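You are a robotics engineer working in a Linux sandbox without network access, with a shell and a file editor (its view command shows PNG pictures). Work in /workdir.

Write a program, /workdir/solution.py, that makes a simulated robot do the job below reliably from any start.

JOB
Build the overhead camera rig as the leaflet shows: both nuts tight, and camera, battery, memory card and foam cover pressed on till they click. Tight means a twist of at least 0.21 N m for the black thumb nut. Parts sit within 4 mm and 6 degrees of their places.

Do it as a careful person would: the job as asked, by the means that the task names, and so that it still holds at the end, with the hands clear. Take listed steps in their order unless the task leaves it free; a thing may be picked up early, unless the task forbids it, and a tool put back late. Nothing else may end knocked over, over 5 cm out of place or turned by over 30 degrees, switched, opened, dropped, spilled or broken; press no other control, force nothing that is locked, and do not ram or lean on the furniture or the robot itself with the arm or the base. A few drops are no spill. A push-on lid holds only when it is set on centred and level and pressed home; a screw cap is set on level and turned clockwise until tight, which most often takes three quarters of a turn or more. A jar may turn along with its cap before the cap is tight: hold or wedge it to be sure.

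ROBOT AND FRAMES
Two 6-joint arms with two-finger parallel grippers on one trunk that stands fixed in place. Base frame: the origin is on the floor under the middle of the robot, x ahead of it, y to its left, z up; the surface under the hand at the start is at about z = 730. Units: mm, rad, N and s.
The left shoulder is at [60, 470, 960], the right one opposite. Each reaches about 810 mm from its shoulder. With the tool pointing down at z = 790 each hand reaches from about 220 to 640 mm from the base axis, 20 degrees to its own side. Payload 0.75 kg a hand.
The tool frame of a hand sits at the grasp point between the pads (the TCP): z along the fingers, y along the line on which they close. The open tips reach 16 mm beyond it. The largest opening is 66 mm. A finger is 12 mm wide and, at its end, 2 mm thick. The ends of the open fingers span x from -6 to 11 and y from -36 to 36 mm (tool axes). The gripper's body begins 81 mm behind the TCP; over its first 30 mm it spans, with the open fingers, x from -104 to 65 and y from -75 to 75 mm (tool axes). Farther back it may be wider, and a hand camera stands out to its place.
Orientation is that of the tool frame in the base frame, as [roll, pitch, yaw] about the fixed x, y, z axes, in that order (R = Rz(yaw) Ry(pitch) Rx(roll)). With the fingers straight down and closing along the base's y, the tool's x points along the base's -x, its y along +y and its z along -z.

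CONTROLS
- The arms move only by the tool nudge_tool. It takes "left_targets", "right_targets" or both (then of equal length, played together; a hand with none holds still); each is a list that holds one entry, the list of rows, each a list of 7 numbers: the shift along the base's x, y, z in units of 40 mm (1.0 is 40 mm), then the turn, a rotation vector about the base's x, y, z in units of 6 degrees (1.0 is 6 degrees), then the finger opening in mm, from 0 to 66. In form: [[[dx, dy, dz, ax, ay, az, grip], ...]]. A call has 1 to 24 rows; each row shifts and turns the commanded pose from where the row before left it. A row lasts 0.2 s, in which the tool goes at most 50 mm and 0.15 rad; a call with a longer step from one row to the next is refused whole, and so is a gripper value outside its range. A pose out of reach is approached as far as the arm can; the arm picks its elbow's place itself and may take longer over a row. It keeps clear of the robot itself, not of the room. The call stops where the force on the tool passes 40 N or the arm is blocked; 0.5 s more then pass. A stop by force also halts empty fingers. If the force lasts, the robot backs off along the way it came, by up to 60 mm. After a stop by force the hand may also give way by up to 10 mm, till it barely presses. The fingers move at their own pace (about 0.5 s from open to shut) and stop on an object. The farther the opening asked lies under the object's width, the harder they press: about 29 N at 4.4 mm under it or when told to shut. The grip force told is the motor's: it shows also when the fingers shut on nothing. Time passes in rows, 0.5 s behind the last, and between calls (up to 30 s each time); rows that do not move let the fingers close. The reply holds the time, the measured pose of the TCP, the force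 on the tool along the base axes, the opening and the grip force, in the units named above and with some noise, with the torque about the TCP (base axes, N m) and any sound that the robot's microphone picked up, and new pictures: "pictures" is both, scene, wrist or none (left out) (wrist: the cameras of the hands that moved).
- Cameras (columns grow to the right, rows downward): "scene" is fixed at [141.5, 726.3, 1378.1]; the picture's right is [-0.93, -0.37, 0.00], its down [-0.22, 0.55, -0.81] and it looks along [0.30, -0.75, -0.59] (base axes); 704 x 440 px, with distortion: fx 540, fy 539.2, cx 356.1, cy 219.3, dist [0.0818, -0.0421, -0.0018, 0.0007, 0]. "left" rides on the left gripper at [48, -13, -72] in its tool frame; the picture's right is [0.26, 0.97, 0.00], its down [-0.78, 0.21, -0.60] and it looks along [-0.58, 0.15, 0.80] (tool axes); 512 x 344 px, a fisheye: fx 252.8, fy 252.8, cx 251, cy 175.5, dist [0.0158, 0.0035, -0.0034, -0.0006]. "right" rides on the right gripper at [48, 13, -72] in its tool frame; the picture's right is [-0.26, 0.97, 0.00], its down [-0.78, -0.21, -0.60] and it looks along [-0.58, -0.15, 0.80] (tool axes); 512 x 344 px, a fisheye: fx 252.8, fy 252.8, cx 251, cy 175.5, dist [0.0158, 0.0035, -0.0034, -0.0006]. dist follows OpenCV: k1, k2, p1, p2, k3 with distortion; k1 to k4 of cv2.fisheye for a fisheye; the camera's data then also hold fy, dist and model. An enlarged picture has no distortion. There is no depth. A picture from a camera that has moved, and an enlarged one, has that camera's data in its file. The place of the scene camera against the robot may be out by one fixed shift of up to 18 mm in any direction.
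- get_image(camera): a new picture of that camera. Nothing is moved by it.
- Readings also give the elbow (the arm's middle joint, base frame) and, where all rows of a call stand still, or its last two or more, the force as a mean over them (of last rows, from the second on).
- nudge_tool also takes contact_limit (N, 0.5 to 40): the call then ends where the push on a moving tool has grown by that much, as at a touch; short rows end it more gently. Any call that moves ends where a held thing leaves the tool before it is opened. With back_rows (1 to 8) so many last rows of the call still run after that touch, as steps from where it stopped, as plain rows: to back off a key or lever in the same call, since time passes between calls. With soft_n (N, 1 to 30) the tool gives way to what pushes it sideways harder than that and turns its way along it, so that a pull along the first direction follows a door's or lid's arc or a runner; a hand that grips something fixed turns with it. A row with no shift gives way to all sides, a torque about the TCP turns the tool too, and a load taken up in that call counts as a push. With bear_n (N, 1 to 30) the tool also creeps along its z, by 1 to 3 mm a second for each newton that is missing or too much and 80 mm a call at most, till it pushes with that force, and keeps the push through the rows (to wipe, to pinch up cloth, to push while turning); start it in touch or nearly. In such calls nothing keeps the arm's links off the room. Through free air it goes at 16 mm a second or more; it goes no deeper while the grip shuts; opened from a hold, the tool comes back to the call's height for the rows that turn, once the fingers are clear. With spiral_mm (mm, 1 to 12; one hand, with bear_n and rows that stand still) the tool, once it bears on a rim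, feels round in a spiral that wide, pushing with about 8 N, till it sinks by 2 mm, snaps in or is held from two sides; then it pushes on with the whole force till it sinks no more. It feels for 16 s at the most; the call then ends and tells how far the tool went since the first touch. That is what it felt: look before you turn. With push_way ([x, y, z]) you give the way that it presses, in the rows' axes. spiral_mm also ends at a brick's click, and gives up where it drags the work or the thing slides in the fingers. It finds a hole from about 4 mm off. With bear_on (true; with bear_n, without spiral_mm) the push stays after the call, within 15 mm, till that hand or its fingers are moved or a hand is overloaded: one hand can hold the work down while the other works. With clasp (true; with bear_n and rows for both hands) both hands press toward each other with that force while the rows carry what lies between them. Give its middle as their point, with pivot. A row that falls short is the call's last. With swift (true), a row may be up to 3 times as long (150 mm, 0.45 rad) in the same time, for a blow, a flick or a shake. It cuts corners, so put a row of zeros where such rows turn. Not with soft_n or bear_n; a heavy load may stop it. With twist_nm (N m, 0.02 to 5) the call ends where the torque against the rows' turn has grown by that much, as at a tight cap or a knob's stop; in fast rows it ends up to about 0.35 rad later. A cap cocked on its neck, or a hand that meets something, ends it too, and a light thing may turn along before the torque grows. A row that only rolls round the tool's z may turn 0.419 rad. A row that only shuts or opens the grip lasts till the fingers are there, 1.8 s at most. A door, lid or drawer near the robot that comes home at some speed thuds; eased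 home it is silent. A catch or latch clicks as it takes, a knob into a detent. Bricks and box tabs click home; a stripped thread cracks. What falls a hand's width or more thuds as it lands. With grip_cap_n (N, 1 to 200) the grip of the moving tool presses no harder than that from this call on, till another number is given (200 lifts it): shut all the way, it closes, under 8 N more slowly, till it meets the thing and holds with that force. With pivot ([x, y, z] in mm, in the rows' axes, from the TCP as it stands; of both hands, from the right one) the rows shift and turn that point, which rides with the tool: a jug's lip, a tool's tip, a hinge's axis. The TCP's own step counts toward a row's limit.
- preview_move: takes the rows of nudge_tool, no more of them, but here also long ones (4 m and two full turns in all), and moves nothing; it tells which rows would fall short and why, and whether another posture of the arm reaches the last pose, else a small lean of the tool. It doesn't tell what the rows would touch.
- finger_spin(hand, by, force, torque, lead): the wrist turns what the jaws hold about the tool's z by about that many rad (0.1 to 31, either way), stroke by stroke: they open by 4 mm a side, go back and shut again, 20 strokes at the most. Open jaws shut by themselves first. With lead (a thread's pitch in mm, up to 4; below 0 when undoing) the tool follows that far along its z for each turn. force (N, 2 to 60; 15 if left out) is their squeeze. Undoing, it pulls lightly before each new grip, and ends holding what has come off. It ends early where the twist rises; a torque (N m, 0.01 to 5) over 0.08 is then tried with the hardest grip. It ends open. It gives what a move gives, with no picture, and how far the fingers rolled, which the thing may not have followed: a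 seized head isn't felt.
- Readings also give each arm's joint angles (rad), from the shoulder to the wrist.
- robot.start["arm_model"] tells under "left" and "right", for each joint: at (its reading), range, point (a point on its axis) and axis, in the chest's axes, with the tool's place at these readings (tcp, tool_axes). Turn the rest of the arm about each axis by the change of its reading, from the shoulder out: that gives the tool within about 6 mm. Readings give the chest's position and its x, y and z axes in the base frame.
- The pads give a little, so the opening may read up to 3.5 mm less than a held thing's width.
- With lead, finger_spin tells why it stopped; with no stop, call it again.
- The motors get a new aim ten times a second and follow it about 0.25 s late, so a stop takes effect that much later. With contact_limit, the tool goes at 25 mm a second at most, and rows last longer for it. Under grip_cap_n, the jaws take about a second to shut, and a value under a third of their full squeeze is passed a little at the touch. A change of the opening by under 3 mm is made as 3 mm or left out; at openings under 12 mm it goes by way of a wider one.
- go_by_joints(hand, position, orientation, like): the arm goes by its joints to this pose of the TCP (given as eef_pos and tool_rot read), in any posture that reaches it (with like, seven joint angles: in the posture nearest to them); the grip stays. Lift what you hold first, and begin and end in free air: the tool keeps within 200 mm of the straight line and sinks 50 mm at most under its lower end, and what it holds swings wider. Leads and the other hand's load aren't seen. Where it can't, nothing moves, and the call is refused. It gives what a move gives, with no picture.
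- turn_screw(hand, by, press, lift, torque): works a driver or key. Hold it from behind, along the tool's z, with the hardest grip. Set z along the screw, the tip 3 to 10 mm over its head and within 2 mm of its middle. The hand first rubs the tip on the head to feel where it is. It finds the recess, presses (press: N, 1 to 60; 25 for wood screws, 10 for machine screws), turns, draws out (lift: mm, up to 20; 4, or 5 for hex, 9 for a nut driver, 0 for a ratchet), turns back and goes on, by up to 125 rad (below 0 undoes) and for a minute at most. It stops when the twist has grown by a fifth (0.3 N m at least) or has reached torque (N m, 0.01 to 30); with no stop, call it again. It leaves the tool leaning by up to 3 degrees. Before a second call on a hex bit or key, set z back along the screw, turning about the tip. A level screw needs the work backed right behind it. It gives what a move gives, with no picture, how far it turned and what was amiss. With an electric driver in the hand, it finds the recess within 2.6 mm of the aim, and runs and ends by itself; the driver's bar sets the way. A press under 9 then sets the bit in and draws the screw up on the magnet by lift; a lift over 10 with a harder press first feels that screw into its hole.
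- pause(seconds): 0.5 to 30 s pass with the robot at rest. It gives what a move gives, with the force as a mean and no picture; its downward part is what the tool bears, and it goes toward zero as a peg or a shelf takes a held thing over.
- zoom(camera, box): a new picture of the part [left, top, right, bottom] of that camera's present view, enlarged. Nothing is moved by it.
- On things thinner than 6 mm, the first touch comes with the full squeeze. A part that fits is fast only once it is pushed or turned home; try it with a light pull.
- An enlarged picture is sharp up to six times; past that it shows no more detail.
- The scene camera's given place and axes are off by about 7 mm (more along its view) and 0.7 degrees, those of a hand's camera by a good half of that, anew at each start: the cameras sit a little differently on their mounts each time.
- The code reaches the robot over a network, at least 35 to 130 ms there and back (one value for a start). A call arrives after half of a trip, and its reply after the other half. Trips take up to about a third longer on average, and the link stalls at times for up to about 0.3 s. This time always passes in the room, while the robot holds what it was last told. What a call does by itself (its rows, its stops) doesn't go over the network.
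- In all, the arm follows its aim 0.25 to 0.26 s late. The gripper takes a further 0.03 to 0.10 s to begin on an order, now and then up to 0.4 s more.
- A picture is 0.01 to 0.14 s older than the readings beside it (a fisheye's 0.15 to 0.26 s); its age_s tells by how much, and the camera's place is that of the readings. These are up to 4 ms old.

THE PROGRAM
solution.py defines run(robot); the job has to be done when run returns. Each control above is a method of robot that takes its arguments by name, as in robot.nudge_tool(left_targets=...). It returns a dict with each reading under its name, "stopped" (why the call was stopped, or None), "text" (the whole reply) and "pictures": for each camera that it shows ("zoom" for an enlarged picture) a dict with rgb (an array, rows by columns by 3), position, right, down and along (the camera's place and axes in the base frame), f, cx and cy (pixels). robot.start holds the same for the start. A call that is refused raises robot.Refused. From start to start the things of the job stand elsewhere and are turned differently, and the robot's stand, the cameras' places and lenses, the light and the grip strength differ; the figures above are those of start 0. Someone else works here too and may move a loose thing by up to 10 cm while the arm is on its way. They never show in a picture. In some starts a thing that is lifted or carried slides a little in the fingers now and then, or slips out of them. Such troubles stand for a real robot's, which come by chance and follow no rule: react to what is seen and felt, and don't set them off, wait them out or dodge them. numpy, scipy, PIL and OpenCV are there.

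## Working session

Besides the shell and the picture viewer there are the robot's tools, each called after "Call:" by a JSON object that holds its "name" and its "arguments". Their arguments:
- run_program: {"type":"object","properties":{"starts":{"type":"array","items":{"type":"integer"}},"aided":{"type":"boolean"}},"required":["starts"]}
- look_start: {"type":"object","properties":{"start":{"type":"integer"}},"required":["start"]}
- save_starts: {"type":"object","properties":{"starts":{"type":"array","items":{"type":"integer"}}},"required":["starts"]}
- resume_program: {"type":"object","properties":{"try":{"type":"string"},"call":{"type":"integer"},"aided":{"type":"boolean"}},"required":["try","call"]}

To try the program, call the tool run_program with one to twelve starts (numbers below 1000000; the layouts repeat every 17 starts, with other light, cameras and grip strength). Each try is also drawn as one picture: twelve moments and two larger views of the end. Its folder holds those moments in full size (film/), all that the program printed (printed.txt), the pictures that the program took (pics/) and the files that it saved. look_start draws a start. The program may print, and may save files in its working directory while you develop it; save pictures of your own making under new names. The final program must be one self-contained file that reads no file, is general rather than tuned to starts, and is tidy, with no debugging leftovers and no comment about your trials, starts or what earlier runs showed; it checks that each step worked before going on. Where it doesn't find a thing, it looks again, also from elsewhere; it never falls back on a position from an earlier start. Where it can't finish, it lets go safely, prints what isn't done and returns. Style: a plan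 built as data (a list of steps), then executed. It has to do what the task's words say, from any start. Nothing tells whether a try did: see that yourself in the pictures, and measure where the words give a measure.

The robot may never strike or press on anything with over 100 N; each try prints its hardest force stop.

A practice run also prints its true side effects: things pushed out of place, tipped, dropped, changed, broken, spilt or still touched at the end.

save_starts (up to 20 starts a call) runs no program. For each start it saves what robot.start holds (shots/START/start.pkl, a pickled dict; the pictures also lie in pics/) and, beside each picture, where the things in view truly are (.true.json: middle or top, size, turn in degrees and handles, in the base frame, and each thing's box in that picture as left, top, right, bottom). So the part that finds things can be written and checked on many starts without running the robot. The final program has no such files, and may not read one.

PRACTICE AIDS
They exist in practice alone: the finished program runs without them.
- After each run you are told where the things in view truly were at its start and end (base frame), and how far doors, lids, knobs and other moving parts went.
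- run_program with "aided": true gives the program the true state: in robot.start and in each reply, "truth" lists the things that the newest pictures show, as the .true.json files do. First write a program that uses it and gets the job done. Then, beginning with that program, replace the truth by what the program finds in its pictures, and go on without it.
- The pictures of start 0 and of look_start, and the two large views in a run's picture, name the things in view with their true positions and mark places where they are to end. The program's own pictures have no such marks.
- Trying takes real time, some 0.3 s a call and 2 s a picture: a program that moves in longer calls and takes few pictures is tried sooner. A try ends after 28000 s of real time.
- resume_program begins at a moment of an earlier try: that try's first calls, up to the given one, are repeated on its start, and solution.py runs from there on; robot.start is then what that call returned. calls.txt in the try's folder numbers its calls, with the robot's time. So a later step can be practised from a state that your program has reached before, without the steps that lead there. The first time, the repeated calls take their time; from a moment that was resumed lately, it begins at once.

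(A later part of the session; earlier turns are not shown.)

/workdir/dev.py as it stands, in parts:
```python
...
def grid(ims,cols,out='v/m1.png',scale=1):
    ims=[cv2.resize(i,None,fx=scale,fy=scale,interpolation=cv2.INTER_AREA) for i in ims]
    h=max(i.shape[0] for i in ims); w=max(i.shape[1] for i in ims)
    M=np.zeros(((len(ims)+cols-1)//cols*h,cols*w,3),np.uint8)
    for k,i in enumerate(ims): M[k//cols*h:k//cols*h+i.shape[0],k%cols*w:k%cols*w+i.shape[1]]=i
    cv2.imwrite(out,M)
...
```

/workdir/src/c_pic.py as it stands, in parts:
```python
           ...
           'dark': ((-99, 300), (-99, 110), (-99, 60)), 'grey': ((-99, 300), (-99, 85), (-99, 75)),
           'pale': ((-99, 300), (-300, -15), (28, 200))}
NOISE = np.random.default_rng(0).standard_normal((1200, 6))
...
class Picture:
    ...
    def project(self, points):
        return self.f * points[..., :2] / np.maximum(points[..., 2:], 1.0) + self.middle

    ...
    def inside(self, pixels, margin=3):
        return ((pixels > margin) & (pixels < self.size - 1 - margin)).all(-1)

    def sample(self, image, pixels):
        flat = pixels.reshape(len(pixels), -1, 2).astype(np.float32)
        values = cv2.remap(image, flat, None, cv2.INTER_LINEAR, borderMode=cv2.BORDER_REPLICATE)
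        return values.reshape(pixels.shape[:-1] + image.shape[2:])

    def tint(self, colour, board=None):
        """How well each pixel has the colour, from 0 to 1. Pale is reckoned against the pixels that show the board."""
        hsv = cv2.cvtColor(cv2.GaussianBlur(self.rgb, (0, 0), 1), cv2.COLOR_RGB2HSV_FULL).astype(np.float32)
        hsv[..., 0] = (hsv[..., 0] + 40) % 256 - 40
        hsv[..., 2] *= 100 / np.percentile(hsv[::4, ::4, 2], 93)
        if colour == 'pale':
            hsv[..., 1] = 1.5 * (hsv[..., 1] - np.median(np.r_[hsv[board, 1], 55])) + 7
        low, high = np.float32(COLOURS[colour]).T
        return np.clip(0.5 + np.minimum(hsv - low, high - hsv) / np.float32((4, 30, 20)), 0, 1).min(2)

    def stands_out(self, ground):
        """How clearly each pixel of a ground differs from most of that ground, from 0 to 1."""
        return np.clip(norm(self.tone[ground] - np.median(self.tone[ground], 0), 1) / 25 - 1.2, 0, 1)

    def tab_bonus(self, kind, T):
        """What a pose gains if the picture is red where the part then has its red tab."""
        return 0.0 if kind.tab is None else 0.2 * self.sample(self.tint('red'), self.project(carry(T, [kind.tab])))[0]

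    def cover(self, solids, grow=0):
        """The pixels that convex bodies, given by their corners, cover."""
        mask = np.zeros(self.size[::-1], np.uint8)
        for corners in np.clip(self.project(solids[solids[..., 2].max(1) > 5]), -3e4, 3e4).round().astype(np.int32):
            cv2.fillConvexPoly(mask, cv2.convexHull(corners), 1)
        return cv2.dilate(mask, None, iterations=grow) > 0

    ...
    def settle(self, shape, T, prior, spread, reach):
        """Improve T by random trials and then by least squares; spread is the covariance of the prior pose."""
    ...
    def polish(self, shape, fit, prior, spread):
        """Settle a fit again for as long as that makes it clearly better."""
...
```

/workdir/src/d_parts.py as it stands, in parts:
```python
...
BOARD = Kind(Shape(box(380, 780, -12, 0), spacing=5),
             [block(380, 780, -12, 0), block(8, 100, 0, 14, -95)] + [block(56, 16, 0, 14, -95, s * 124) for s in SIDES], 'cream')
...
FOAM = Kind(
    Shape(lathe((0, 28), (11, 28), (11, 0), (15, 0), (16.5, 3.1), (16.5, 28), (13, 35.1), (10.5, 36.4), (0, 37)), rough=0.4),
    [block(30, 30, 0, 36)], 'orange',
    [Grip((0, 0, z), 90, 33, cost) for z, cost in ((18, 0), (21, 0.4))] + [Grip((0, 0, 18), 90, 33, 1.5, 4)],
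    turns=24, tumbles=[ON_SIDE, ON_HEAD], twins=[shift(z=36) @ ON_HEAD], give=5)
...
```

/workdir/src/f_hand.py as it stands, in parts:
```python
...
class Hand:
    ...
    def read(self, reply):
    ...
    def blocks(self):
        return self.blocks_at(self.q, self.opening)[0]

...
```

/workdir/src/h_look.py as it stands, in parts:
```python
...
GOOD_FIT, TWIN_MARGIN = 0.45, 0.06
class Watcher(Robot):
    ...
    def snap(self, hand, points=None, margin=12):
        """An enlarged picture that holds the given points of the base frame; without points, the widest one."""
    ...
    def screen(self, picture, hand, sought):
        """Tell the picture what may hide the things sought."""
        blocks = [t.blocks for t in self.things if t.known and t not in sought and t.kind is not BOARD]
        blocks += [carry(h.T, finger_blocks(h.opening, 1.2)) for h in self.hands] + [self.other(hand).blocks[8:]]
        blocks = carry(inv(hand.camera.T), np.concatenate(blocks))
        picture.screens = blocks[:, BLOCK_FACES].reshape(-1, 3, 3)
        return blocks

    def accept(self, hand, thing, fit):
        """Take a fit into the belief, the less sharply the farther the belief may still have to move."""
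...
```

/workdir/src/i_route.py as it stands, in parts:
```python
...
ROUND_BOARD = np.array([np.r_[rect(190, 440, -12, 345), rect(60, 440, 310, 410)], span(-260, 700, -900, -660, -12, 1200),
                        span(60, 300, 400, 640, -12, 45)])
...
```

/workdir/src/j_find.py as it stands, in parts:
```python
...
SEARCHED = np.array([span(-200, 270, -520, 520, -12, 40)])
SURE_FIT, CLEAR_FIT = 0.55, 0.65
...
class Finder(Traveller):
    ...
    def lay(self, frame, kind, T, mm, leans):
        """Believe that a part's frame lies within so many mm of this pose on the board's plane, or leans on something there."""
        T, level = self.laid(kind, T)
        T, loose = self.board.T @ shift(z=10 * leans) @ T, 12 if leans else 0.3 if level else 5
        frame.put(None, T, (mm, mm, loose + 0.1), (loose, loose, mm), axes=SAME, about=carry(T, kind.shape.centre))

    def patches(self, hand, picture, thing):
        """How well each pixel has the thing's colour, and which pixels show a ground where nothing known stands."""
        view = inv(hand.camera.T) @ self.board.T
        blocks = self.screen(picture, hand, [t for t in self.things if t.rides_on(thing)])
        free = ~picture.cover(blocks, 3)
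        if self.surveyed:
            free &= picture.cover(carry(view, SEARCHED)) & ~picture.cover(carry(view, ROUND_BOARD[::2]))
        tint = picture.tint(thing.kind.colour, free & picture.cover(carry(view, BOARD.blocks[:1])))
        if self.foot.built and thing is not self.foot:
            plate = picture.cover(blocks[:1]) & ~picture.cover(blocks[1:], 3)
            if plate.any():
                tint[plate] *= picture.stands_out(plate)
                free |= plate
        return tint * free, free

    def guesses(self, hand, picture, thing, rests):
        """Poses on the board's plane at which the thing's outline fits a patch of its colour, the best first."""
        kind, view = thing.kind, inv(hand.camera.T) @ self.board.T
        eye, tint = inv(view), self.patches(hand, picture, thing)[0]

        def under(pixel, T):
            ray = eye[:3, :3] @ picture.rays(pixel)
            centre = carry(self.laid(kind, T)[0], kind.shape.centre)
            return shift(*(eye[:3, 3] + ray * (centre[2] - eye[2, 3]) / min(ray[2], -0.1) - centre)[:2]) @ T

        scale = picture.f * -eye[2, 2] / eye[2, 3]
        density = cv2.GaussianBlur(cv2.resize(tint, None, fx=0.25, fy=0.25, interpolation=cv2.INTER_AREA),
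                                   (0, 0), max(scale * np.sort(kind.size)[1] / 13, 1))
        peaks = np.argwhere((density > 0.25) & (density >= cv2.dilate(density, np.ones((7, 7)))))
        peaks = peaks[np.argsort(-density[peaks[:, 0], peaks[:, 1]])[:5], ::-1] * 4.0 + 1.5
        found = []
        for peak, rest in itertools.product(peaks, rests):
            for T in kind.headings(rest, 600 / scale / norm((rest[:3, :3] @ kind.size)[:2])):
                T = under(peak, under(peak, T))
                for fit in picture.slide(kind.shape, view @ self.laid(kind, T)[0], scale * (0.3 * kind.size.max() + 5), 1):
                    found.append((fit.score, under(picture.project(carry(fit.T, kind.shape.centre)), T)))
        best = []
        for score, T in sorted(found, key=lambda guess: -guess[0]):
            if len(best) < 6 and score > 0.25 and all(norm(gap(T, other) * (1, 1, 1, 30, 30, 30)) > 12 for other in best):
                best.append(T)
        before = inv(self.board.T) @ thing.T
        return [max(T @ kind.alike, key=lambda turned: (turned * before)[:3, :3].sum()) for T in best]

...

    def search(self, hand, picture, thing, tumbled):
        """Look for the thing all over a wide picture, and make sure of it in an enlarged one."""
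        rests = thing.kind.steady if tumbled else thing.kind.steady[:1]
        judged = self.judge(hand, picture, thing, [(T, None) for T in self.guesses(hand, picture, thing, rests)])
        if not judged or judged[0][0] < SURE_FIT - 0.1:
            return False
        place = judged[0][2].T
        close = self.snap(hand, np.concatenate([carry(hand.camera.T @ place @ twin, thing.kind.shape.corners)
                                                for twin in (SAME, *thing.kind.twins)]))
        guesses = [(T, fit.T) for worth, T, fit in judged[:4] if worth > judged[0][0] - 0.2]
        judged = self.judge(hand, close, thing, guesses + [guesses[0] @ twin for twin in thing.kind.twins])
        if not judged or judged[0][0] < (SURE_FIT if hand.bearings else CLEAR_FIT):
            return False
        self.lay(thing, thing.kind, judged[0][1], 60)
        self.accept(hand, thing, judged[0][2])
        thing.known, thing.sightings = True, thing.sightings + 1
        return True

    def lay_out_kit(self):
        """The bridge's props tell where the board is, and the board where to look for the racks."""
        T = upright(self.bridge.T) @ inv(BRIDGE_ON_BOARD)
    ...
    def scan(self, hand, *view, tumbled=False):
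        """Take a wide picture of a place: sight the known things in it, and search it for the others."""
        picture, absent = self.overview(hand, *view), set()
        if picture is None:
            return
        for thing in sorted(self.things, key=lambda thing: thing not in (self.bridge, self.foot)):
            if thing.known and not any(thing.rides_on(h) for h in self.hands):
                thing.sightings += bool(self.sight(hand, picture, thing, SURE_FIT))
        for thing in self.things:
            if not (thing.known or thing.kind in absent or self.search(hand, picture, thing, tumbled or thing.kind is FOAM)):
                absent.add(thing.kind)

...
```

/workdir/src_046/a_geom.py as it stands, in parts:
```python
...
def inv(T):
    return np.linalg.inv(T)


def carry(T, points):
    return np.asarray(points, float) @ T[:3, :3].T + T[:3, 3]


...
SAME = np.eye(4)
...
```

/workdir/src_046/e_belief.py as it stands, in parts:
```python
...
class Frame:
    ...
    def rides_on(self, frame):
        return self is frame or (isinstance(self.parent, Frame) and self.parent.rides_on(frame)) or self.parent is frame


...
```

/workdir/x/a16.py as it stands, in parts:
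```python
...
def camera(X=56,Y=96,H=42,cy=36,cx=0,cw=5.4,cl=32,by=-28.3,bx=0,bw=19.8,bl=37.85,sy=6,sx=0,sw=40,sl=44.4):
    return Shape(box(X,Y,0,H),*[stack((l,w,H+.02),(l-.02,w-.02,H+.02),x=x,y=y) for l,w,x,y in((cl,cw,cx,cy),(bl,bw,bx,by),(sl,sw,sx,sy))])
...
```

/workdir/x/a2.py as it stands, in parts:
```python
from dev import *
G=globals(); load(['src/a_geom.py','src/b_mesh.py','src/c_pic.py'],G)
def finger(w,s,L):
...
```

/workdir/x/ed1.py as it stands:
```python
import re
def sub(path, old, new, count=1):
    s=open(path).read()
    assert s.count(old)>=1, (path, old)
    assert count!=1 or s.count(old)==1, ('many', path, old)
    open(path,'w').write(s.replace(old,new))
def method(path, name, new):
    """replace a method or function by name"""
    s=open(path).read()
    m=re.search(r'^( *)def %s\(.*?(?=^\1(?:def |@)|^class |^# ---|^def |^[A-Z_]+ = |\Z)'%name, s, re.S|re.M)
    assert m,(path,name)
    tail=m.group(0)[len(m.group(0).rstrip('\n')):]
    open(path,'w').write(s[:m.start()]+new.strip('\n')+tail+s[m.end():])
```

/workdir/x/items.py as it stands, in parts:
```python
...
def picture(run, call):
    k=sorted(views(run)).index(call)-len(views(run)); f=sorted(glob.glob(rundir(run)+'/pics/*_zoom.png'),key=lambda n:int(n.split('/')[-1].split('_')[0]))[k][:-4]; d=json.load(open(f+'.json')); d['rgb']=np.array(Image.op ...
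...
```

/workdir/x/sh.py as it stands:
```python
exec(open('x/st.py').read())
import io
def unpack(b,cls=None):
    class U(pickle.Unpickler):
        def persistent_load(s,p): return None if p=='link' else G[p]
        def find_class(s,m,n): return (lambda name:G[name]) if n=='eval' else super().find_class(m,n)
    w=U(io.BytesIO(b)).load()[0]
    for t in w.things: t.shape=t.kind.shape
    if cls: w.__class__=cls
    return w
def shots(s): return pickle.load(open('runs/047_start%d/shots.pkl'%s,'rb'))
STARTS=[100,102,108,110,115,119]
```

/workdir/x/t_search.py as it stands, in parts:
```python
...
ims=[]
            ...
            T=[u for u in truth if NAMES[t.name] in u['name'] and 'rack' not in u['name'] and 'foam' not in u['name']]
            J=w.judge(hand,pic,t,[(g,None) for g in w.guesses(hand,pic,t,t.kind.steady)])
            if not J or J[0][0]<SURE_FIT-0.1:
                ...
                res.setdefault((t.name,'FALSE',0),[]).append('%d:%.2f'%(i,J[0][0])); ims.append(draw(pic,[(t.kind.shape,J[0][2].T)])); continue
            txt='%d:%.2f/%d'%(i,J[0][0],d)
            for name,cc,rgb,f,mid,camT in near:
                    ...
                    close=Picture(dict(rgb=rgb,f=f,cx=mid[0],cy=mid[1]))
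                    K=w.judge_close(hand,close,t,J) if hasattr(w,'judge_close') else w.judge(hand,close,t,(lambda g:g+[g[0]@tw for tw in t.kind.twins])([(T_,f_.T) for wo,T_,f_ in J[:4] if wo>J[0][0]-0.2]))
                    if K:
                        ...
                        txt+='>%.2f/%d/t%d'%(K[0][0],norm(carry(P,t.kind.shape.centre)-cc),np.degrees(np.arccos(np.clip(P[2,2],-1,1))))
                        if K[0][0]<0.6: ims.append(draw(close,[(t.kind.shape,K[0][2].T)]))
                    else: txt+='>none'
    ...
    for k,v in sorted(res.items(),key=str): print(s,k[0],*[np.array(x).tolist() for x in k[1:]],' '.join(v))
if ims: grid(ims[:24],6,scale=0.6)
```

```bash
cd /workdir && cat > x/ed2.py <<'EOF'
exec(open('x/ed1.py').read())
sub('src/c_pic.py',"""            hsv[..., 1] = 1.5 * (hsv[..., 1] - np.median(np.r_[hsv[board, 1], 55])) + 7""","""            hsv[..., 1] -= np.median(np.r_[hsv[board, 1], 55])""")
sub('src/c_pic.py',"(-300, -15)","(-300, -17)")
method('src/j_find.py','patches','''
    def patches(self, hand, picture, thing):
        """How well each pixel has the thing's colour, and which pixels show a ground where nothing known stands."""
        view, foot = inv(hand.camera.T) @ self.board.T, carry(inv(hand.camera.T), self.foot.blocks)
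        sought = [t for t in self.things if t.rides_on(thing)]
        plate = picture.cover(foot[:1]) & ~picture.cover(np.r_[foot[1:], self.screen(picture, hand, sought + [self.foot])], 3)
        free = ~picture.cover(self.screen(picture, hand, sought), 3)
        if self.surveyed:
            free &= picture.cover(carry(view, SEARCHED)) & ~picture.cover(carry(view, ROUND_BOARD[::2]))
        tint = picture.tint(thing.kind.colour, free & picture.cover(carry(view, BOARD.blocks[:1])))
        if self.foot.built and thing is not self.foot and plate.any():
            tint[plate] *= picture.stands_out(plate)
            free |= plate
        return tint * free, free
''')
sub('src/j_find.py',"""        found = []
        for peak, rest""","""        found, wide = [], cv2.dilate(tint, None, iterations=3)
        for peak, rest""")
sub('src/j_find.py',"""                    found.append((fit.score, under(picture.project(carry(fit.T, kind.shape.centre)), T)))""",
"""                    score = fit.score * (0.4 + 0.6 * picture.sample(wide, picture.project(fit.points)).mean())
                    found.append((score, under(picture.project(carry(fit.T, kind.shape.centre)), T)))""")
sub('src/j_find.py',"score > 0.25 and all","score > 0.2 and all")
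method('src/j_find.py','judge','''
    def judge(self, hand, picture, thing, guesses, tumbled):
        """Fit the thing from each guess: how well its edges, its silhouette and its colour agree, the guess, the fit,
        and whether it leans on something; the best first."""
        shape, (tint, free) = thing.kind.shape, self.patches(hand, picture, thing)
        judged = []
        for (T, start), leans in itertools.product(guesses, (False, True) if tumbled else [False]):
            self.lay(self.probe, thing.kind, T, 6, leans)
            prior, spread = inv(hand.camera.T) @ self.probe.T, self.belief.spread(self.probe, hand.camera)
            fit = picture.settle(shape, prior if start is None else start, prior, spread, 8)
            fit = picture.polish(shape, fit, prior, spread) if fit.score > 0.35 - 0.1 * leans else fit
            inner = picture.cover(carry(fit.T, shape.triangles))
            near, far = (cv2.dilate(inner.astype(np.uint8), None, iterations=n) > 0 for n in (3, 8))
            shown = (inner & free).sum() / (inner.sum() + 1) * picture.inside(picture.project(carry(fit.T, shape.points))).mean()
            if shown > 0.6 and len(fit.points):
                rim = picture.sample(cv2.erode(np.float32(inner), None, iterations=2), picture.project(fit.points)) < 0.9
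                colour = tint[inner & free].mean() - tint[far & ~near].mean()
                bonus = picture.tab_bonus(thing.kind, fit.T) - TWIN_MARGIN * ((T[2, 2] < 0.9) + leans)
                judged.append((np.average(fit.matches, weights=1 + 2 * rim) + 0.3 * (colour + shown - 1.7) + bonus, T, fit, leans))
        return sorted(judged, key=lambda entry: -entry[0])
''')
method('src/j_find.py','search','''
    def search(self, hand, picture, thing, tumbled):
        """Look for the thing all over a wide picture, and make sure of it in an enlarged one."""
        rests = thing.kind.steady if tumbled or thing.kind is FOAM else thing.kind.steady[:1]
        judged = self.judge(hand, picture, thing, [(T, None) for T in self.guesses(hand, picture, thing, rests)], tumbled)
        if not judged or judged[0][0] < SURE_FIT - 0.1:
            return False
        place = judged[0][2].T
        close = self.snap(hand, np.concatenate([carry(hand.camera.T @ place @ twin, thing.kind.shape.corners)
                                                for twin in (SAME, *thing.kind.twins)]))
        guesses = [(T, fit.T) for worth, T, fit, _ in judged[:4] if worth > judged[0][0] - 0.2]
        judged = self.judge(hand, close, thing, guesses + [guesses[0] @ twin for twin in thing.kind.twins], tumbled)
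        if not judged or judged[0][0] < (SURE_FIT if hand.bearings else CLEAR_FIT):
            return False
        _, T, fit, leans = judged[0]
        self.lay(thing, thing.kind, T, 60, leans)
        self.accept(hand, thing, fit)
        thing.known, thing.sightings = True, thing.sightings + 1
        return True
''')
sub('src/j_find.py',"self.search(hand, picture, thing, tumbled or thing.kind is FOAM)","self.search(hand, picture, thing, tumbled)")
sub('x/t_search.py',"t.kind.steady)])","t.kind.steady)],True)")
sub('x/t_search.py',"([(T_,f_.T) for wo,T_,f_ in J[:4] if wo>J[0][0]-0.2]))","([(T_,f_.T) for wo,T_,f_,_ in J[:4] if wo>J[0][0]-0.2]),True)")
sub('x/t_search.py',"txt='%d:%.2f/%d'%(i,J[0][0],d)","txt='%d:%.2f/%d'%(i,J[0][0],d)+'L'*J[0][3]")
sub('x/t_search.py',"if K[0][0]<0.6:","txt+='L'*K[0][3]\n                        if K[0][0]<0.6:")
sub('x/t_search.py',"if ims: grid(ims[:24],6,scale=0.6)","if ims: grid(ims[:18],6,out='v/m%d.png'%starts[0],scale=0.6)")
EOF
./py x/ed2.py; ./py build.py; time (./py x/t_search.py 100 102 108 post diff micro > /tmp/a.txt & ./py x/t_search.py 110 115 119 post diff micro > /tmp/b.txt; wait); cat /tmp/a.txt /tmp/b.txt
```

```text
100 post FALSE 0 3:0.55
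100 post [-73, 973, 10] 90 . . . . . .
100 post [530, 194, 752] 90 . . 2:0.78/2L>0.78/2/t90L . . . .
102 diffuser FALSE 0 1:0.50
102 diffuser [352, 231, 744] 90 0:0.63/4L>0.65/2/t90L 2:0.74/1L>0.74/1/t89L . . . .
102 diffuser [456, 286, 744] 90 . . . 6:0.75/3L>0.78/2/t89L .
102 microphone FALSE 0 1:0.69 6:0.52
102 microphone [331, -277, 780] 0 . . . . . .
102 post FALSE 0 1:0.67
102 post [413, 277, 772] 90 . . . . .
102 post [419, 236, 752] 90 0:0.76/22L>0.80/21/t85L . . . . 6:0.80/19L>0.83/34/t89L .
108 microphone FALSE 0 0:0.70 2:0.67 3:0.49 4:0.52 5:0.52 6:0.68
108 microphone [412, -180, 751] 90 1:0.45/2L>0.52/7/t89 .
108 post FALSE 0 6:0.66
108 post [360, 187, 752] 90 0:0.57/4L>0.57/4/t89L . 2:0.68/21L>none . 4:0.87/8L . .
108 post [442, 269, 794] 66 . . . .
110 microphone FALSE 0 0:0.63 2:0.73 6:0.72
110 microphone [348, -308, 751] 90 . . . . 7:0.60/5L>0.67/8/t91L
110 post FALSE 0 2:0.78
110 post [429, 182, 752] 90 0:0.57/9L>0.55/9/t84L . . . . . .
110 post [462, 280, 804] 59 . . . . . .
115 diffuser FALSE 0 1:0.58 3:0.60 7:0.47
115 diffuser [281, 380, 2] 90 .
115 diffuser [488, 187, 744] 90 0:0.85/4L>0.66/4/t90L 2:0.99/6L>0.77/4/t90L 4:0.85/3L>0.79/3/t88L . 6:0.86/5L>0.68/4/t90L
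115 microphone FALSE 0 0:0.65 2:0.83 3:0.56 6:0.71 7:0.50
115 microphone [459, -279, 780] 0 . . .
115 post [342, 176, 752] 90 . . . . . .
115 post [396, 287, 752] 90 . . 2:0.77/4L>0.62/4/t87L . . . 6:0.69/3L>0.68/3/t89L .
119 diffuser [305, 143, 744] 90 0:1.00/3L>0.81/1/t90L 2:0.89/2L 5:0.90/3>0.77/2/t90L 6:0.84/10L>0.86/1/t90L .
119 diffuser [402, 105, 753] 90 1:0.82/22L>0.81/8/t89L 3:0.72/12L>0.73/6/t89L 4:0.96/2L>0.86/2/t90L .
119 microphone FALSE 0 0:0.71 1:0.61 4:0.69
119 microphone [423, 35, 751] 90 . . . . .
119 post [410, 236, 769] 81 . . . . . .
119 post [479, 128, 762] 90 . 1:0.68/17>0.69/21/t94L . . 4:0.64/5L>0.70/5/t90L . . .
real	1m53.004s
user	3m9.486s
sys	0m0.811s
```

```bash
cd /workdir && ./py -c "
import cv2,numpy as np
a,b=cv2.imread('v/m100.png'),cv2.imread('v/m110.png')
cv2.imwrite('v/m1.png',np.vstack([a,b]))"
```

```text
(no output)
```

View /workdir/v/m1.png

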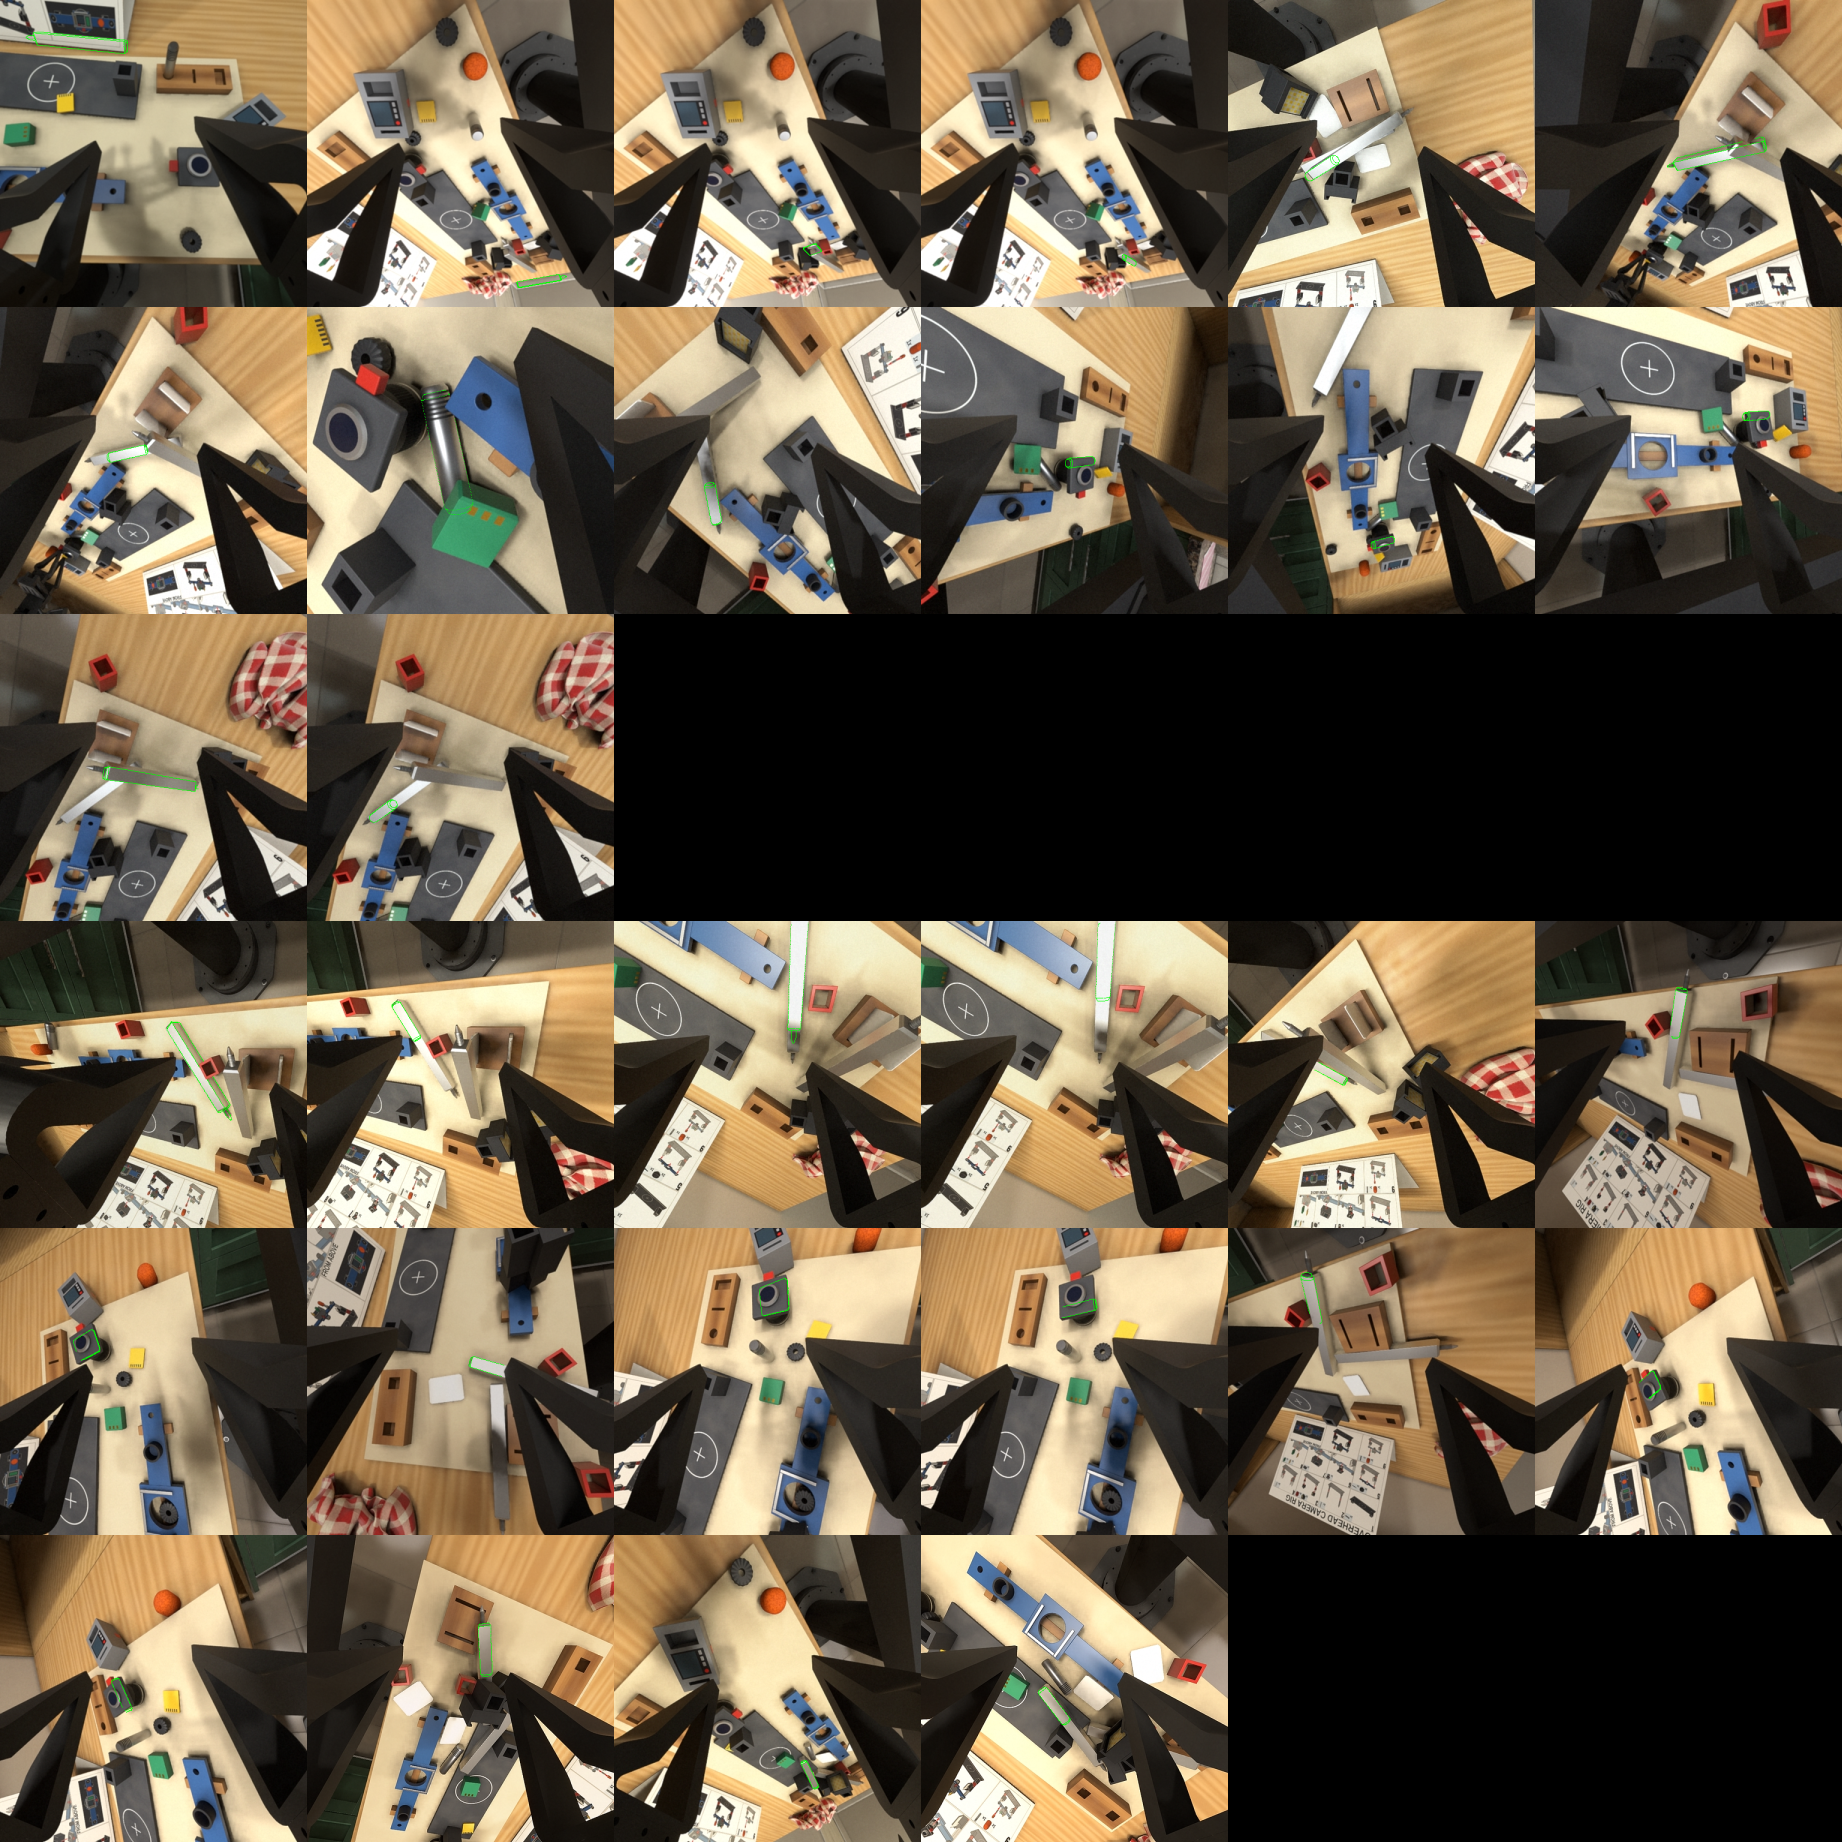

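```bash
cd /workdir && cat > x/t_b.py <<'EOF'
exec(open('x/sh.py').read())
ims=[]
for s in (119,110,108,102,115):
    for i,(side,b,view,truth,near) in enumerate(shots(s)):
        for name,cc,rgb,f,mid,camT in near:
            if 'micro' in name and len(ims)<18: ims.append(cv2.putText(rgb[...,::-1].copy(),'%d %d'%(s,i),(5,30),0,1,(0,0,255),2))
grid(ims,6,scale=0.55)
EOF
./py x/t_b.py
```

```text
(no output)
```

View /workdir/v/m1.png

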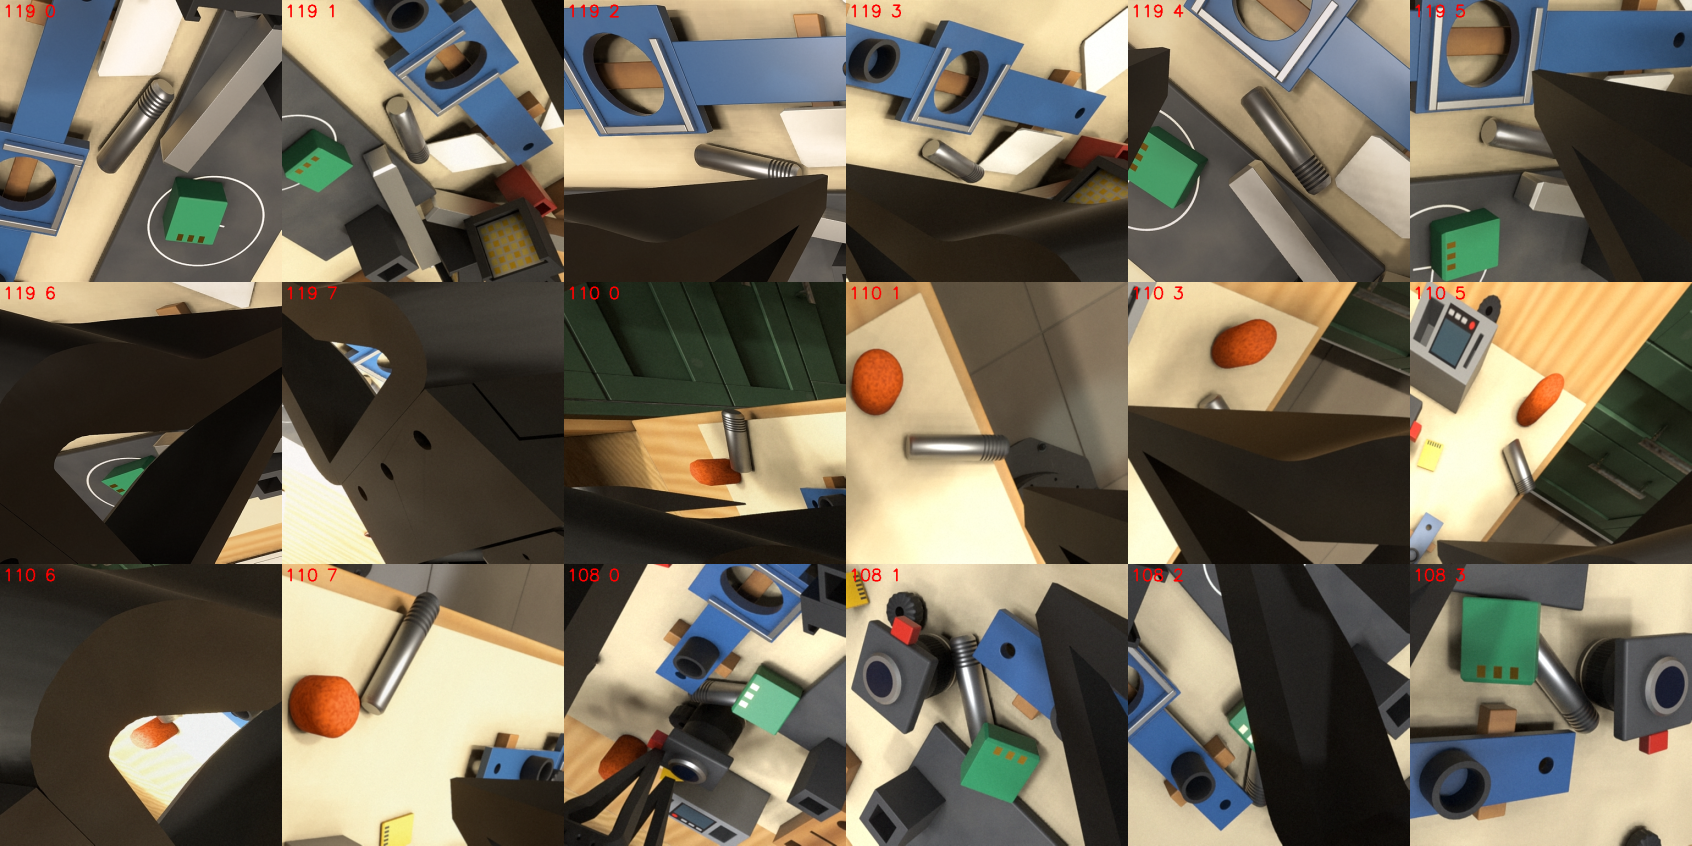

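```bash
cd /workdir && grep -n "pick memory\|pick battery\|pick micro" -A9 runs/046_start113/log.txt | grep "look\|pick\|hold" | cut -c1-120 | head -20; cat x/ovm.py; cat x/hook.py
```

```text
964:1297.8 #837   pick memory card at [ 642.3 -298.7  747.7]: right tilt 68 at [ 0.  0. 38.] w4 cost 1.3
967-1307.3 #841     look r memory card 0.80 (1.2,0.6)
971-1309.8 #845     look r memory card 0.78 (0.4,0.2)
1012:1354.4 #882   pick battery at [ 642.9 -348.6  749.9]: right tilt 68 at [ 0.  0. 41.] w18 cost 1.0
1015-1362.0 #886     look r battery 0.95 (1.5,0.2)
1017-1362.9 #888     look r battery 0.91 (1.1,0.1)
1056:1393.1 #921   pick microphone at [ 640.6 -247.5  746.1]: right tilt 38 at [ 0.  0. 60.] w18 cost 0.3
1058-1398.9 #923     look r microphone 0.80 (1.6,0.4)
1060-1399.8 #925     look r microphone 0.80 (1.2,0.2)
1064-1404.9 #929     hold r open 16.8 0.78 0.78 0.78 0.77 0.77 moved [-0.4  0.3  0.3] [-0.1 -0.1 -0.3]
"""ovm.py cols scale run:call ... (raw=1 for raw pictures)"""
from dev import *
ims=[]
for a in sys.argv[3:]:
    run,c=a.split(':'); run=glob.glob('runs/%s*'%run)[0]
    f=glob.glob(run+'/o/%04d*'%int(c))
    if f: im=cv2.imread(f[0]); cv2.putText(im,a[-12:],(4,18),0,.6,(0,255,255),2); ims.append(im)
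grid(ims,int(sys.argv[1]),scale=float(sys.argv[2]))
# dev harness: logging, overlays, state saving / resuming
import pickle, io, os, time, json, traceback, functools
np.set_printoptions(precision=2, suppress=True, linewidth=220)
OPT = json.load(open('/workdir/opt.json'))
_log = open('log.txt', 'w', buffering=1)
class D: calls = 0; shots = 0; t = 0.0; last = None; drawn = None; rows = []
def say(*a): print('%6.1f #%d' % (D.t, D.calls), *a, file=_log)
def r1(v): return np.round(np.asarray(v, float), 1)
class Link:
    def __init__(s, robot): s.robot, s.Refused, s.start = robot, robot.Refused, robot.start
    def __getattr__(s, n):
        def f(**k):
            try: r = getattr(s.robot, n)(**k); D.calls += 1
            except s.Refused as e: say('  REFUSED', n, e); raise
            if 'time' in r:
                D.t = r['time']; D.last = r
                odd = [l for l in r['text'].splitlines() if not l.startswith(('time', 'left', 'right', 'chest', 'stopped', 'stops so far'))]
                if odd or r['stopped']: say('  REPLY', r['stopped'], odd)
                D.rows.append((D.calls, n, k, {a: b for a, b in r.items() if a not in ('text', 'pictures')}))
            return r
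        return f
def flush_picture():
    if D.drawn is not None and D.drawn[1]:
        pic, items, name = D.drawn; im = np.ascontiguousarray((255 * (pic.rgb[..., ::-1] / 255.) ** 0.75).astype(np.uint8))
        for pts, ok in items:
            for u, v in pic.project(pts).round().astype(int):
                if 0 <= u < 512 and 0 <= v < 512: im[v, u] = (0, 255, 0) if ok else (255, 0, 255)
        os.makedirs('o', exist_ok=True); cv2.imwrite('o/%s.jpg' % name, cv2.rotate(im, cv2.ROTATE_180), [1, 92])
    D.drawn = None
_snap, _sight, _fit = Watcher.snap, Watcher.sight, Picture.fit
def snap(self, hand, *a, **k):
    flush_picture(); p = _snap(self, hand, *a, **k); D.drawn = (p, [], '%04d%s' % (D.calls, hand.side[0])); p.call = D.calls
    D.rows.append((D.calls, 'view', hand.side, {t.name + str(i): inv(hand.camera.T) @ t.T for i, t in enumerate(self.things) if t.known}))
    return p
def fit(self, *a, **k): D.fit = _fit(self, *a, **k); return D.fit
def sight(self, hand, picture, thing, *a):
    before = inv(hand.camera.T) @ thing.T; D.fit = None; r = _sight(self, hand, picture, thing, *a)
    if D.fit is not None:
        g = gap(before, inv(hand.camera.T) @ thing.T if r else D.fit.T)
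        if D.drawn and len(D.fit.points): D.drawn[1].append((D.fit.points, r))
        picture.notes = getattr(picture, 'notes', []) + ['%s%s %.2f (%.1f,%.1f)' % ('' if r else '!', thing.name, D.fit.score, norm(g[:3]), np.degrees(norm(g[3:])))]
    return r
Watcher.snap, Watcher.sight, Picture.fit = snap, sight, fit
def traced(cls, name, before=None, after=None):
    f = getattr(cls, name)
    @functools.wraps(f)
    def g(self, *a, **k):
        if before: say(before(self, *a, **k))
        r = f(self, *a, **k)
        if after: say(after(self, r, *a, **k))
        return r
    setattr(cls, name, g)
def tilt(g): return int(round(np.degrees(np.arccos(np.clip(-g[2, 2], -1, 1))) * np.sign(-g[2, 0] + 1e-9)))
def hs(h): return '%s tilt %d at %s w%d cost %.1f' % (h.hand.side, tilt(h.grasp), r1(h.grasp[:3, 3]), h.width, h.cost)
def notes(self, r, hand, *a, **k): return '    look %s ' % hand.side[0] + '; '.join(getattr(D.drawn[0], 'notes', []))
traced(Watcher, 'look', after=notes)
traced(Handler, 'inspect', after=notes)
traced(Robot, 'drive', after=lambda s, r, h, q: '    drive %s %d err %s' % (h.side[0], len(q), r1(gap(h.frames(q[-1])[-1], h.T)[:3])))
traced(Fitter, 'twist', after=lambda s, r, seat, hold, height, a, b, testing: '   twist %s h %.1f %d..%d/%d borne %.2f grip %.1f %.1f' % ('TEST' * bool(testing), height, a, r[0], b, r[1], seat.hand.opening, seat.hand.squeeze))
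traced(Planner, 'turning_hold', after=lambda s, r, t, *a: '  turning %s swing %s' % (hs(r), s.swing(r, t)))
traced(Robot, 'go', after=lambda s, r, h, q: '    go %s q4 %.2f err %s dq %s' % (h.side[0], q[4], r1(gap(h.frames(q)[-1], h.T)[:3]), h.q - q))
traced(Finder, 'take_bearings', after=notes)
traced(Finder, 'scan', after=lambda s, r, hand, *a, **k: '  scan %s missing %s' % (hand.side, [t.name for t in s.things if not t.known]))
for n in ('pick', 'set_down', 'hand_over'): traced(Handler, n, before=lambda s, t, *h, n=n: '  %s %s at %s: %s' % (n, t.name, r1(t.T[:3, 3]), ' -> '.join(map(hs, h))))
traced(Handler, 'lay_aside', before=lambda s, t, h: '  lay_aside %s' % t.name)
traced(Fitter, 'insert', before=lambda s, st, t, h: '  insert %s' % hs(h))
traced(Handler, 'shut', after=lambda s, r, h, t: '    shut %.1f (w %d) force %.1f' % (h.opening, h.hold.width, D.last[h.side + '_grip_force']))
traced(Robot, 'glide', after=lambda s, r, goals, *a, **k: '    glide ' + ' '.join('%s err %s F %s' % (h.side[0], r1(gap(g, h.T) * [1, 1, 1, 57, 57, 57]), r1(h.force)) for h, g in goals.items()))
traced(Robot, 'lead', after=lambda s, r, h, q, g, *a, **k: '    lead%d z %.1f err %s F %s M %s' % (len(g), g[-1][2, 3], r1(gap(g[-1], h.T) * [1, 1, 1, 57, 57, 57]), r1(h.force), h.moment))
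traced(Fitter, 'slide_in', before=lambda s, seat: '   slide from %.1f error %s' % (seat.height, np.round(seat.error(), 2)), after=lambda s, r, seat: '   slid %s to %.1f error %s' % (r, seat.height, np.round(seat.error(), 2)))
traced(Fitter, 'seen_height', after=lambda s, r, t, b, p, l: '   seen height %s off %s %s' % (r and r1(r), r1(gap(p, t.T) * [1, 1, 1, 57, 57, 57]), '; '.join(getattr(D.drawn[0], 'notes', []))))
traced(Fitter, 'lowest', after=lambda s, r, *a: '   lowest %s' % r)
_ch = Handler.check_hold
def check_hold(self, hand, eye=None):
    before = hand.holds.local; D.scores = []
    try: return _ch(self, hand, eye)
    finally:
        if D.drawn and D.scores:
            f = max(D.scores, key=lambda f: f.score)
            if len(f.points): D.drawn[1].append((f.points, f.score > GOOD_FIT))
        say('    hold', hand.side[0], 'open %.1f' % hand.opening, ' '.join('%.2f' % f.score for f in D.scores), 'moved', r1(gap(before, hand.holds.local)[3:] * 57), r1(gap(inv(before), inv(hand.holds.local))[:3]))
Handler.check_hold = check_hold
_match = Watcher.match
def match(self, *a):
    f = _match(self, *a)
    if f is not None and hasattr(D, 'scores'): D.scores.append(f)
    return f
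Watcher.match = match
traced(Fitter, 'press_home', after=lambda s, r, seat: '   pressed %s to %.1f error %s' % (r, seat.height, np.round(seat.error(), 2)))
_learn = Hand.learn
def learn(self, before):
    lag = nearest(solve(self.shoulder, self.aim), self.q) - self.q
    t = self.holds
    D.rows.append((D.calls, 'lag', self.side, dict(kind=t and NAMES[id(t.kind)], q=self.q, before=before, lag=lag, way=self.way, bias=self.bias, force=self.force, point=None if t is None else t.centre)))
    _learn(self, before)
Hand.learn = learn
_play = Robot.play
def play(self, aims, hold=0, **k):
    _play(self, aims, hold, **k)
    if hold == 3 and all(aims.values()):
        for h in aims: say('    push F', r1(h.force), 'M', h.moment, 'at', r1(h.T[:3, 3]))
Robot.play = play
_judge = Finder.judge
def judge(self, hand, picture, thing, guesses):
    r = _judge(self, hand, picture, thing, guesses)
    if r and r[0][0] > 0.3:
        say('    judge', thing.name, 'wide' if guesses[0][1] is None else 'close', ' '.join('%.2f/%.2f' % (w, f.score) for w, T, f in r[:3]), np.round(carry(hand.camera.T @ r[0][2].T, thing.kind.shape.centre)))
        if D.drawn and len(r[0][2].points): D.drawn[1].append((r[0][2].points, r[0][0] > SURE_FIT))
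    return r
Finder.judge = judge
traced(Fitter, 'watch', after=lambda s, r, seat, eye: '   watch h %.1f error %s' % (seat.height - seat.step.depth, np.round(seat.error(), 2)))
NAMES = {id(v): k for k, v in list(globals().items()) if isinstance(v, (Kind, type)) and k[0].isupper()}
class Saver(pickle.Pickler):
    def persistent_id(s, o):
        if isinstance(o, Link): return 'link'
        if isinstance(o, Kind): return NAMES[id(o)]
    def reducer_override(s, o):
        if isinstance(o, type) and id(o) in NAMES and o.__module__ == Kind.__module__: return eval, (NAMES[id(o)],)
        return NotImplemented
def save(rig, k):
    os.makedirs('state', exist_ok=True); Saver(open('state/%02d.pkl' % k, 'wb')).dump((rig, k, D.calls, D.t))
    pickle.dump(D.rows, open('rows.pkl', 'wb'))
def restore(path, link):
    class U(pickle.Unpickler):
        def persistent_load(s, p): return link if p == 'link' else globals()[p]
        def find_class(s, m, n): return (lambda name: globals()[name]) if n == 'eval' else super().find_class(m, n)
    return U(open(path, 'rb')).load()
_print = print
def print(*a, **k):
    _print(*a, **k)
    if 'file' not in k: say('PRINT', *a)
def run(robot):
    link = Link(robot); first = -2
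    if robot.start['time'] > 0:
        rig, first, D.calls, D.t = restore('/workdir/' + OPT['resume'], link); first -= 2
        if 'fix' in globals(): fix(rig)
    else: rig = Fitter(link)
    k = first - 1
    try:
        for k in range(first, OPT.get('until', len(PLAN) + 2) - 2):
            save(rig, k + 2); say('STEP', k + 2, PLAN[k].name if k >= 0 else ('survey', 'foot')[k], 'cpu %.0f' % time.process_time())
            if k + 2 in OPT.get('skip', []): continue
            carry_out(rig, *([rig.survey], [rig.draw_foot])[k] if k < 0 else (rig.tighten if PLAN[k].finish == 'screw' else rig.mount, PLAN[k]))
        save(rig, min(k + 3, 98)); say('END', k + 3)
        if k + 1 == len(PLAN): carry_out(rig, rig.withdraw)
    except Exception:
        say(traceback.format_exc()[-900:]); _print(traceback.format_exc()[-200:]); save(rig, 99)
    try:
        if 'extra' in globals(): extra(rig)
    except Exception:
        say(traceback.format_exc()[-900:])
    flush_picture(); pickle.dump(D.rows, open('rows.pkl', 'wb'))
    for t in rig.things: open('belief.txt', 'a').write('%s %s %s %.1f %.1f\n' % (t.name, t.known, r1(t.centre), yaw_of(t.T), lean_of(t.T)))
    for t in []: say('  belief', t.name, t.known, r1(t.centre), round(yaw_of(t.T), 1), round(lean_of(t.T), 1))
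```

```bash
cd /workdir && ls runs/046_start113/o | awk -F'[lr]' '$1>835 && $1<935' | tr '\n' ' '; ./py x/ovm.py 5 0.7 046_start113:841 046_start113:849 046_start113:886 046_start113:892 046_start113:923 046_start113:929 046_start113:857 046_start113:858 046_start113:897 046_start113:898
```

```text
0837l.jpg 0841r.jpg 0845r.jpg 0849r.jpg 0859l.jpg 0860r.jpg 0861l.jpg 0863r.jpg 0864l.jpg 0866r.jpg 0867l.jpg 0882l.jpg 0886r.jpg 0888r.jpg 0894r.jpg 0900l.jpg 0901r.jpg 0902l.jpg 0904r.jpg 0905l.jpg 0907r.jpg 0908l.jpg 0921l.jpg 0923r.jpg 0925r.jpg 0929r.jpg 
```

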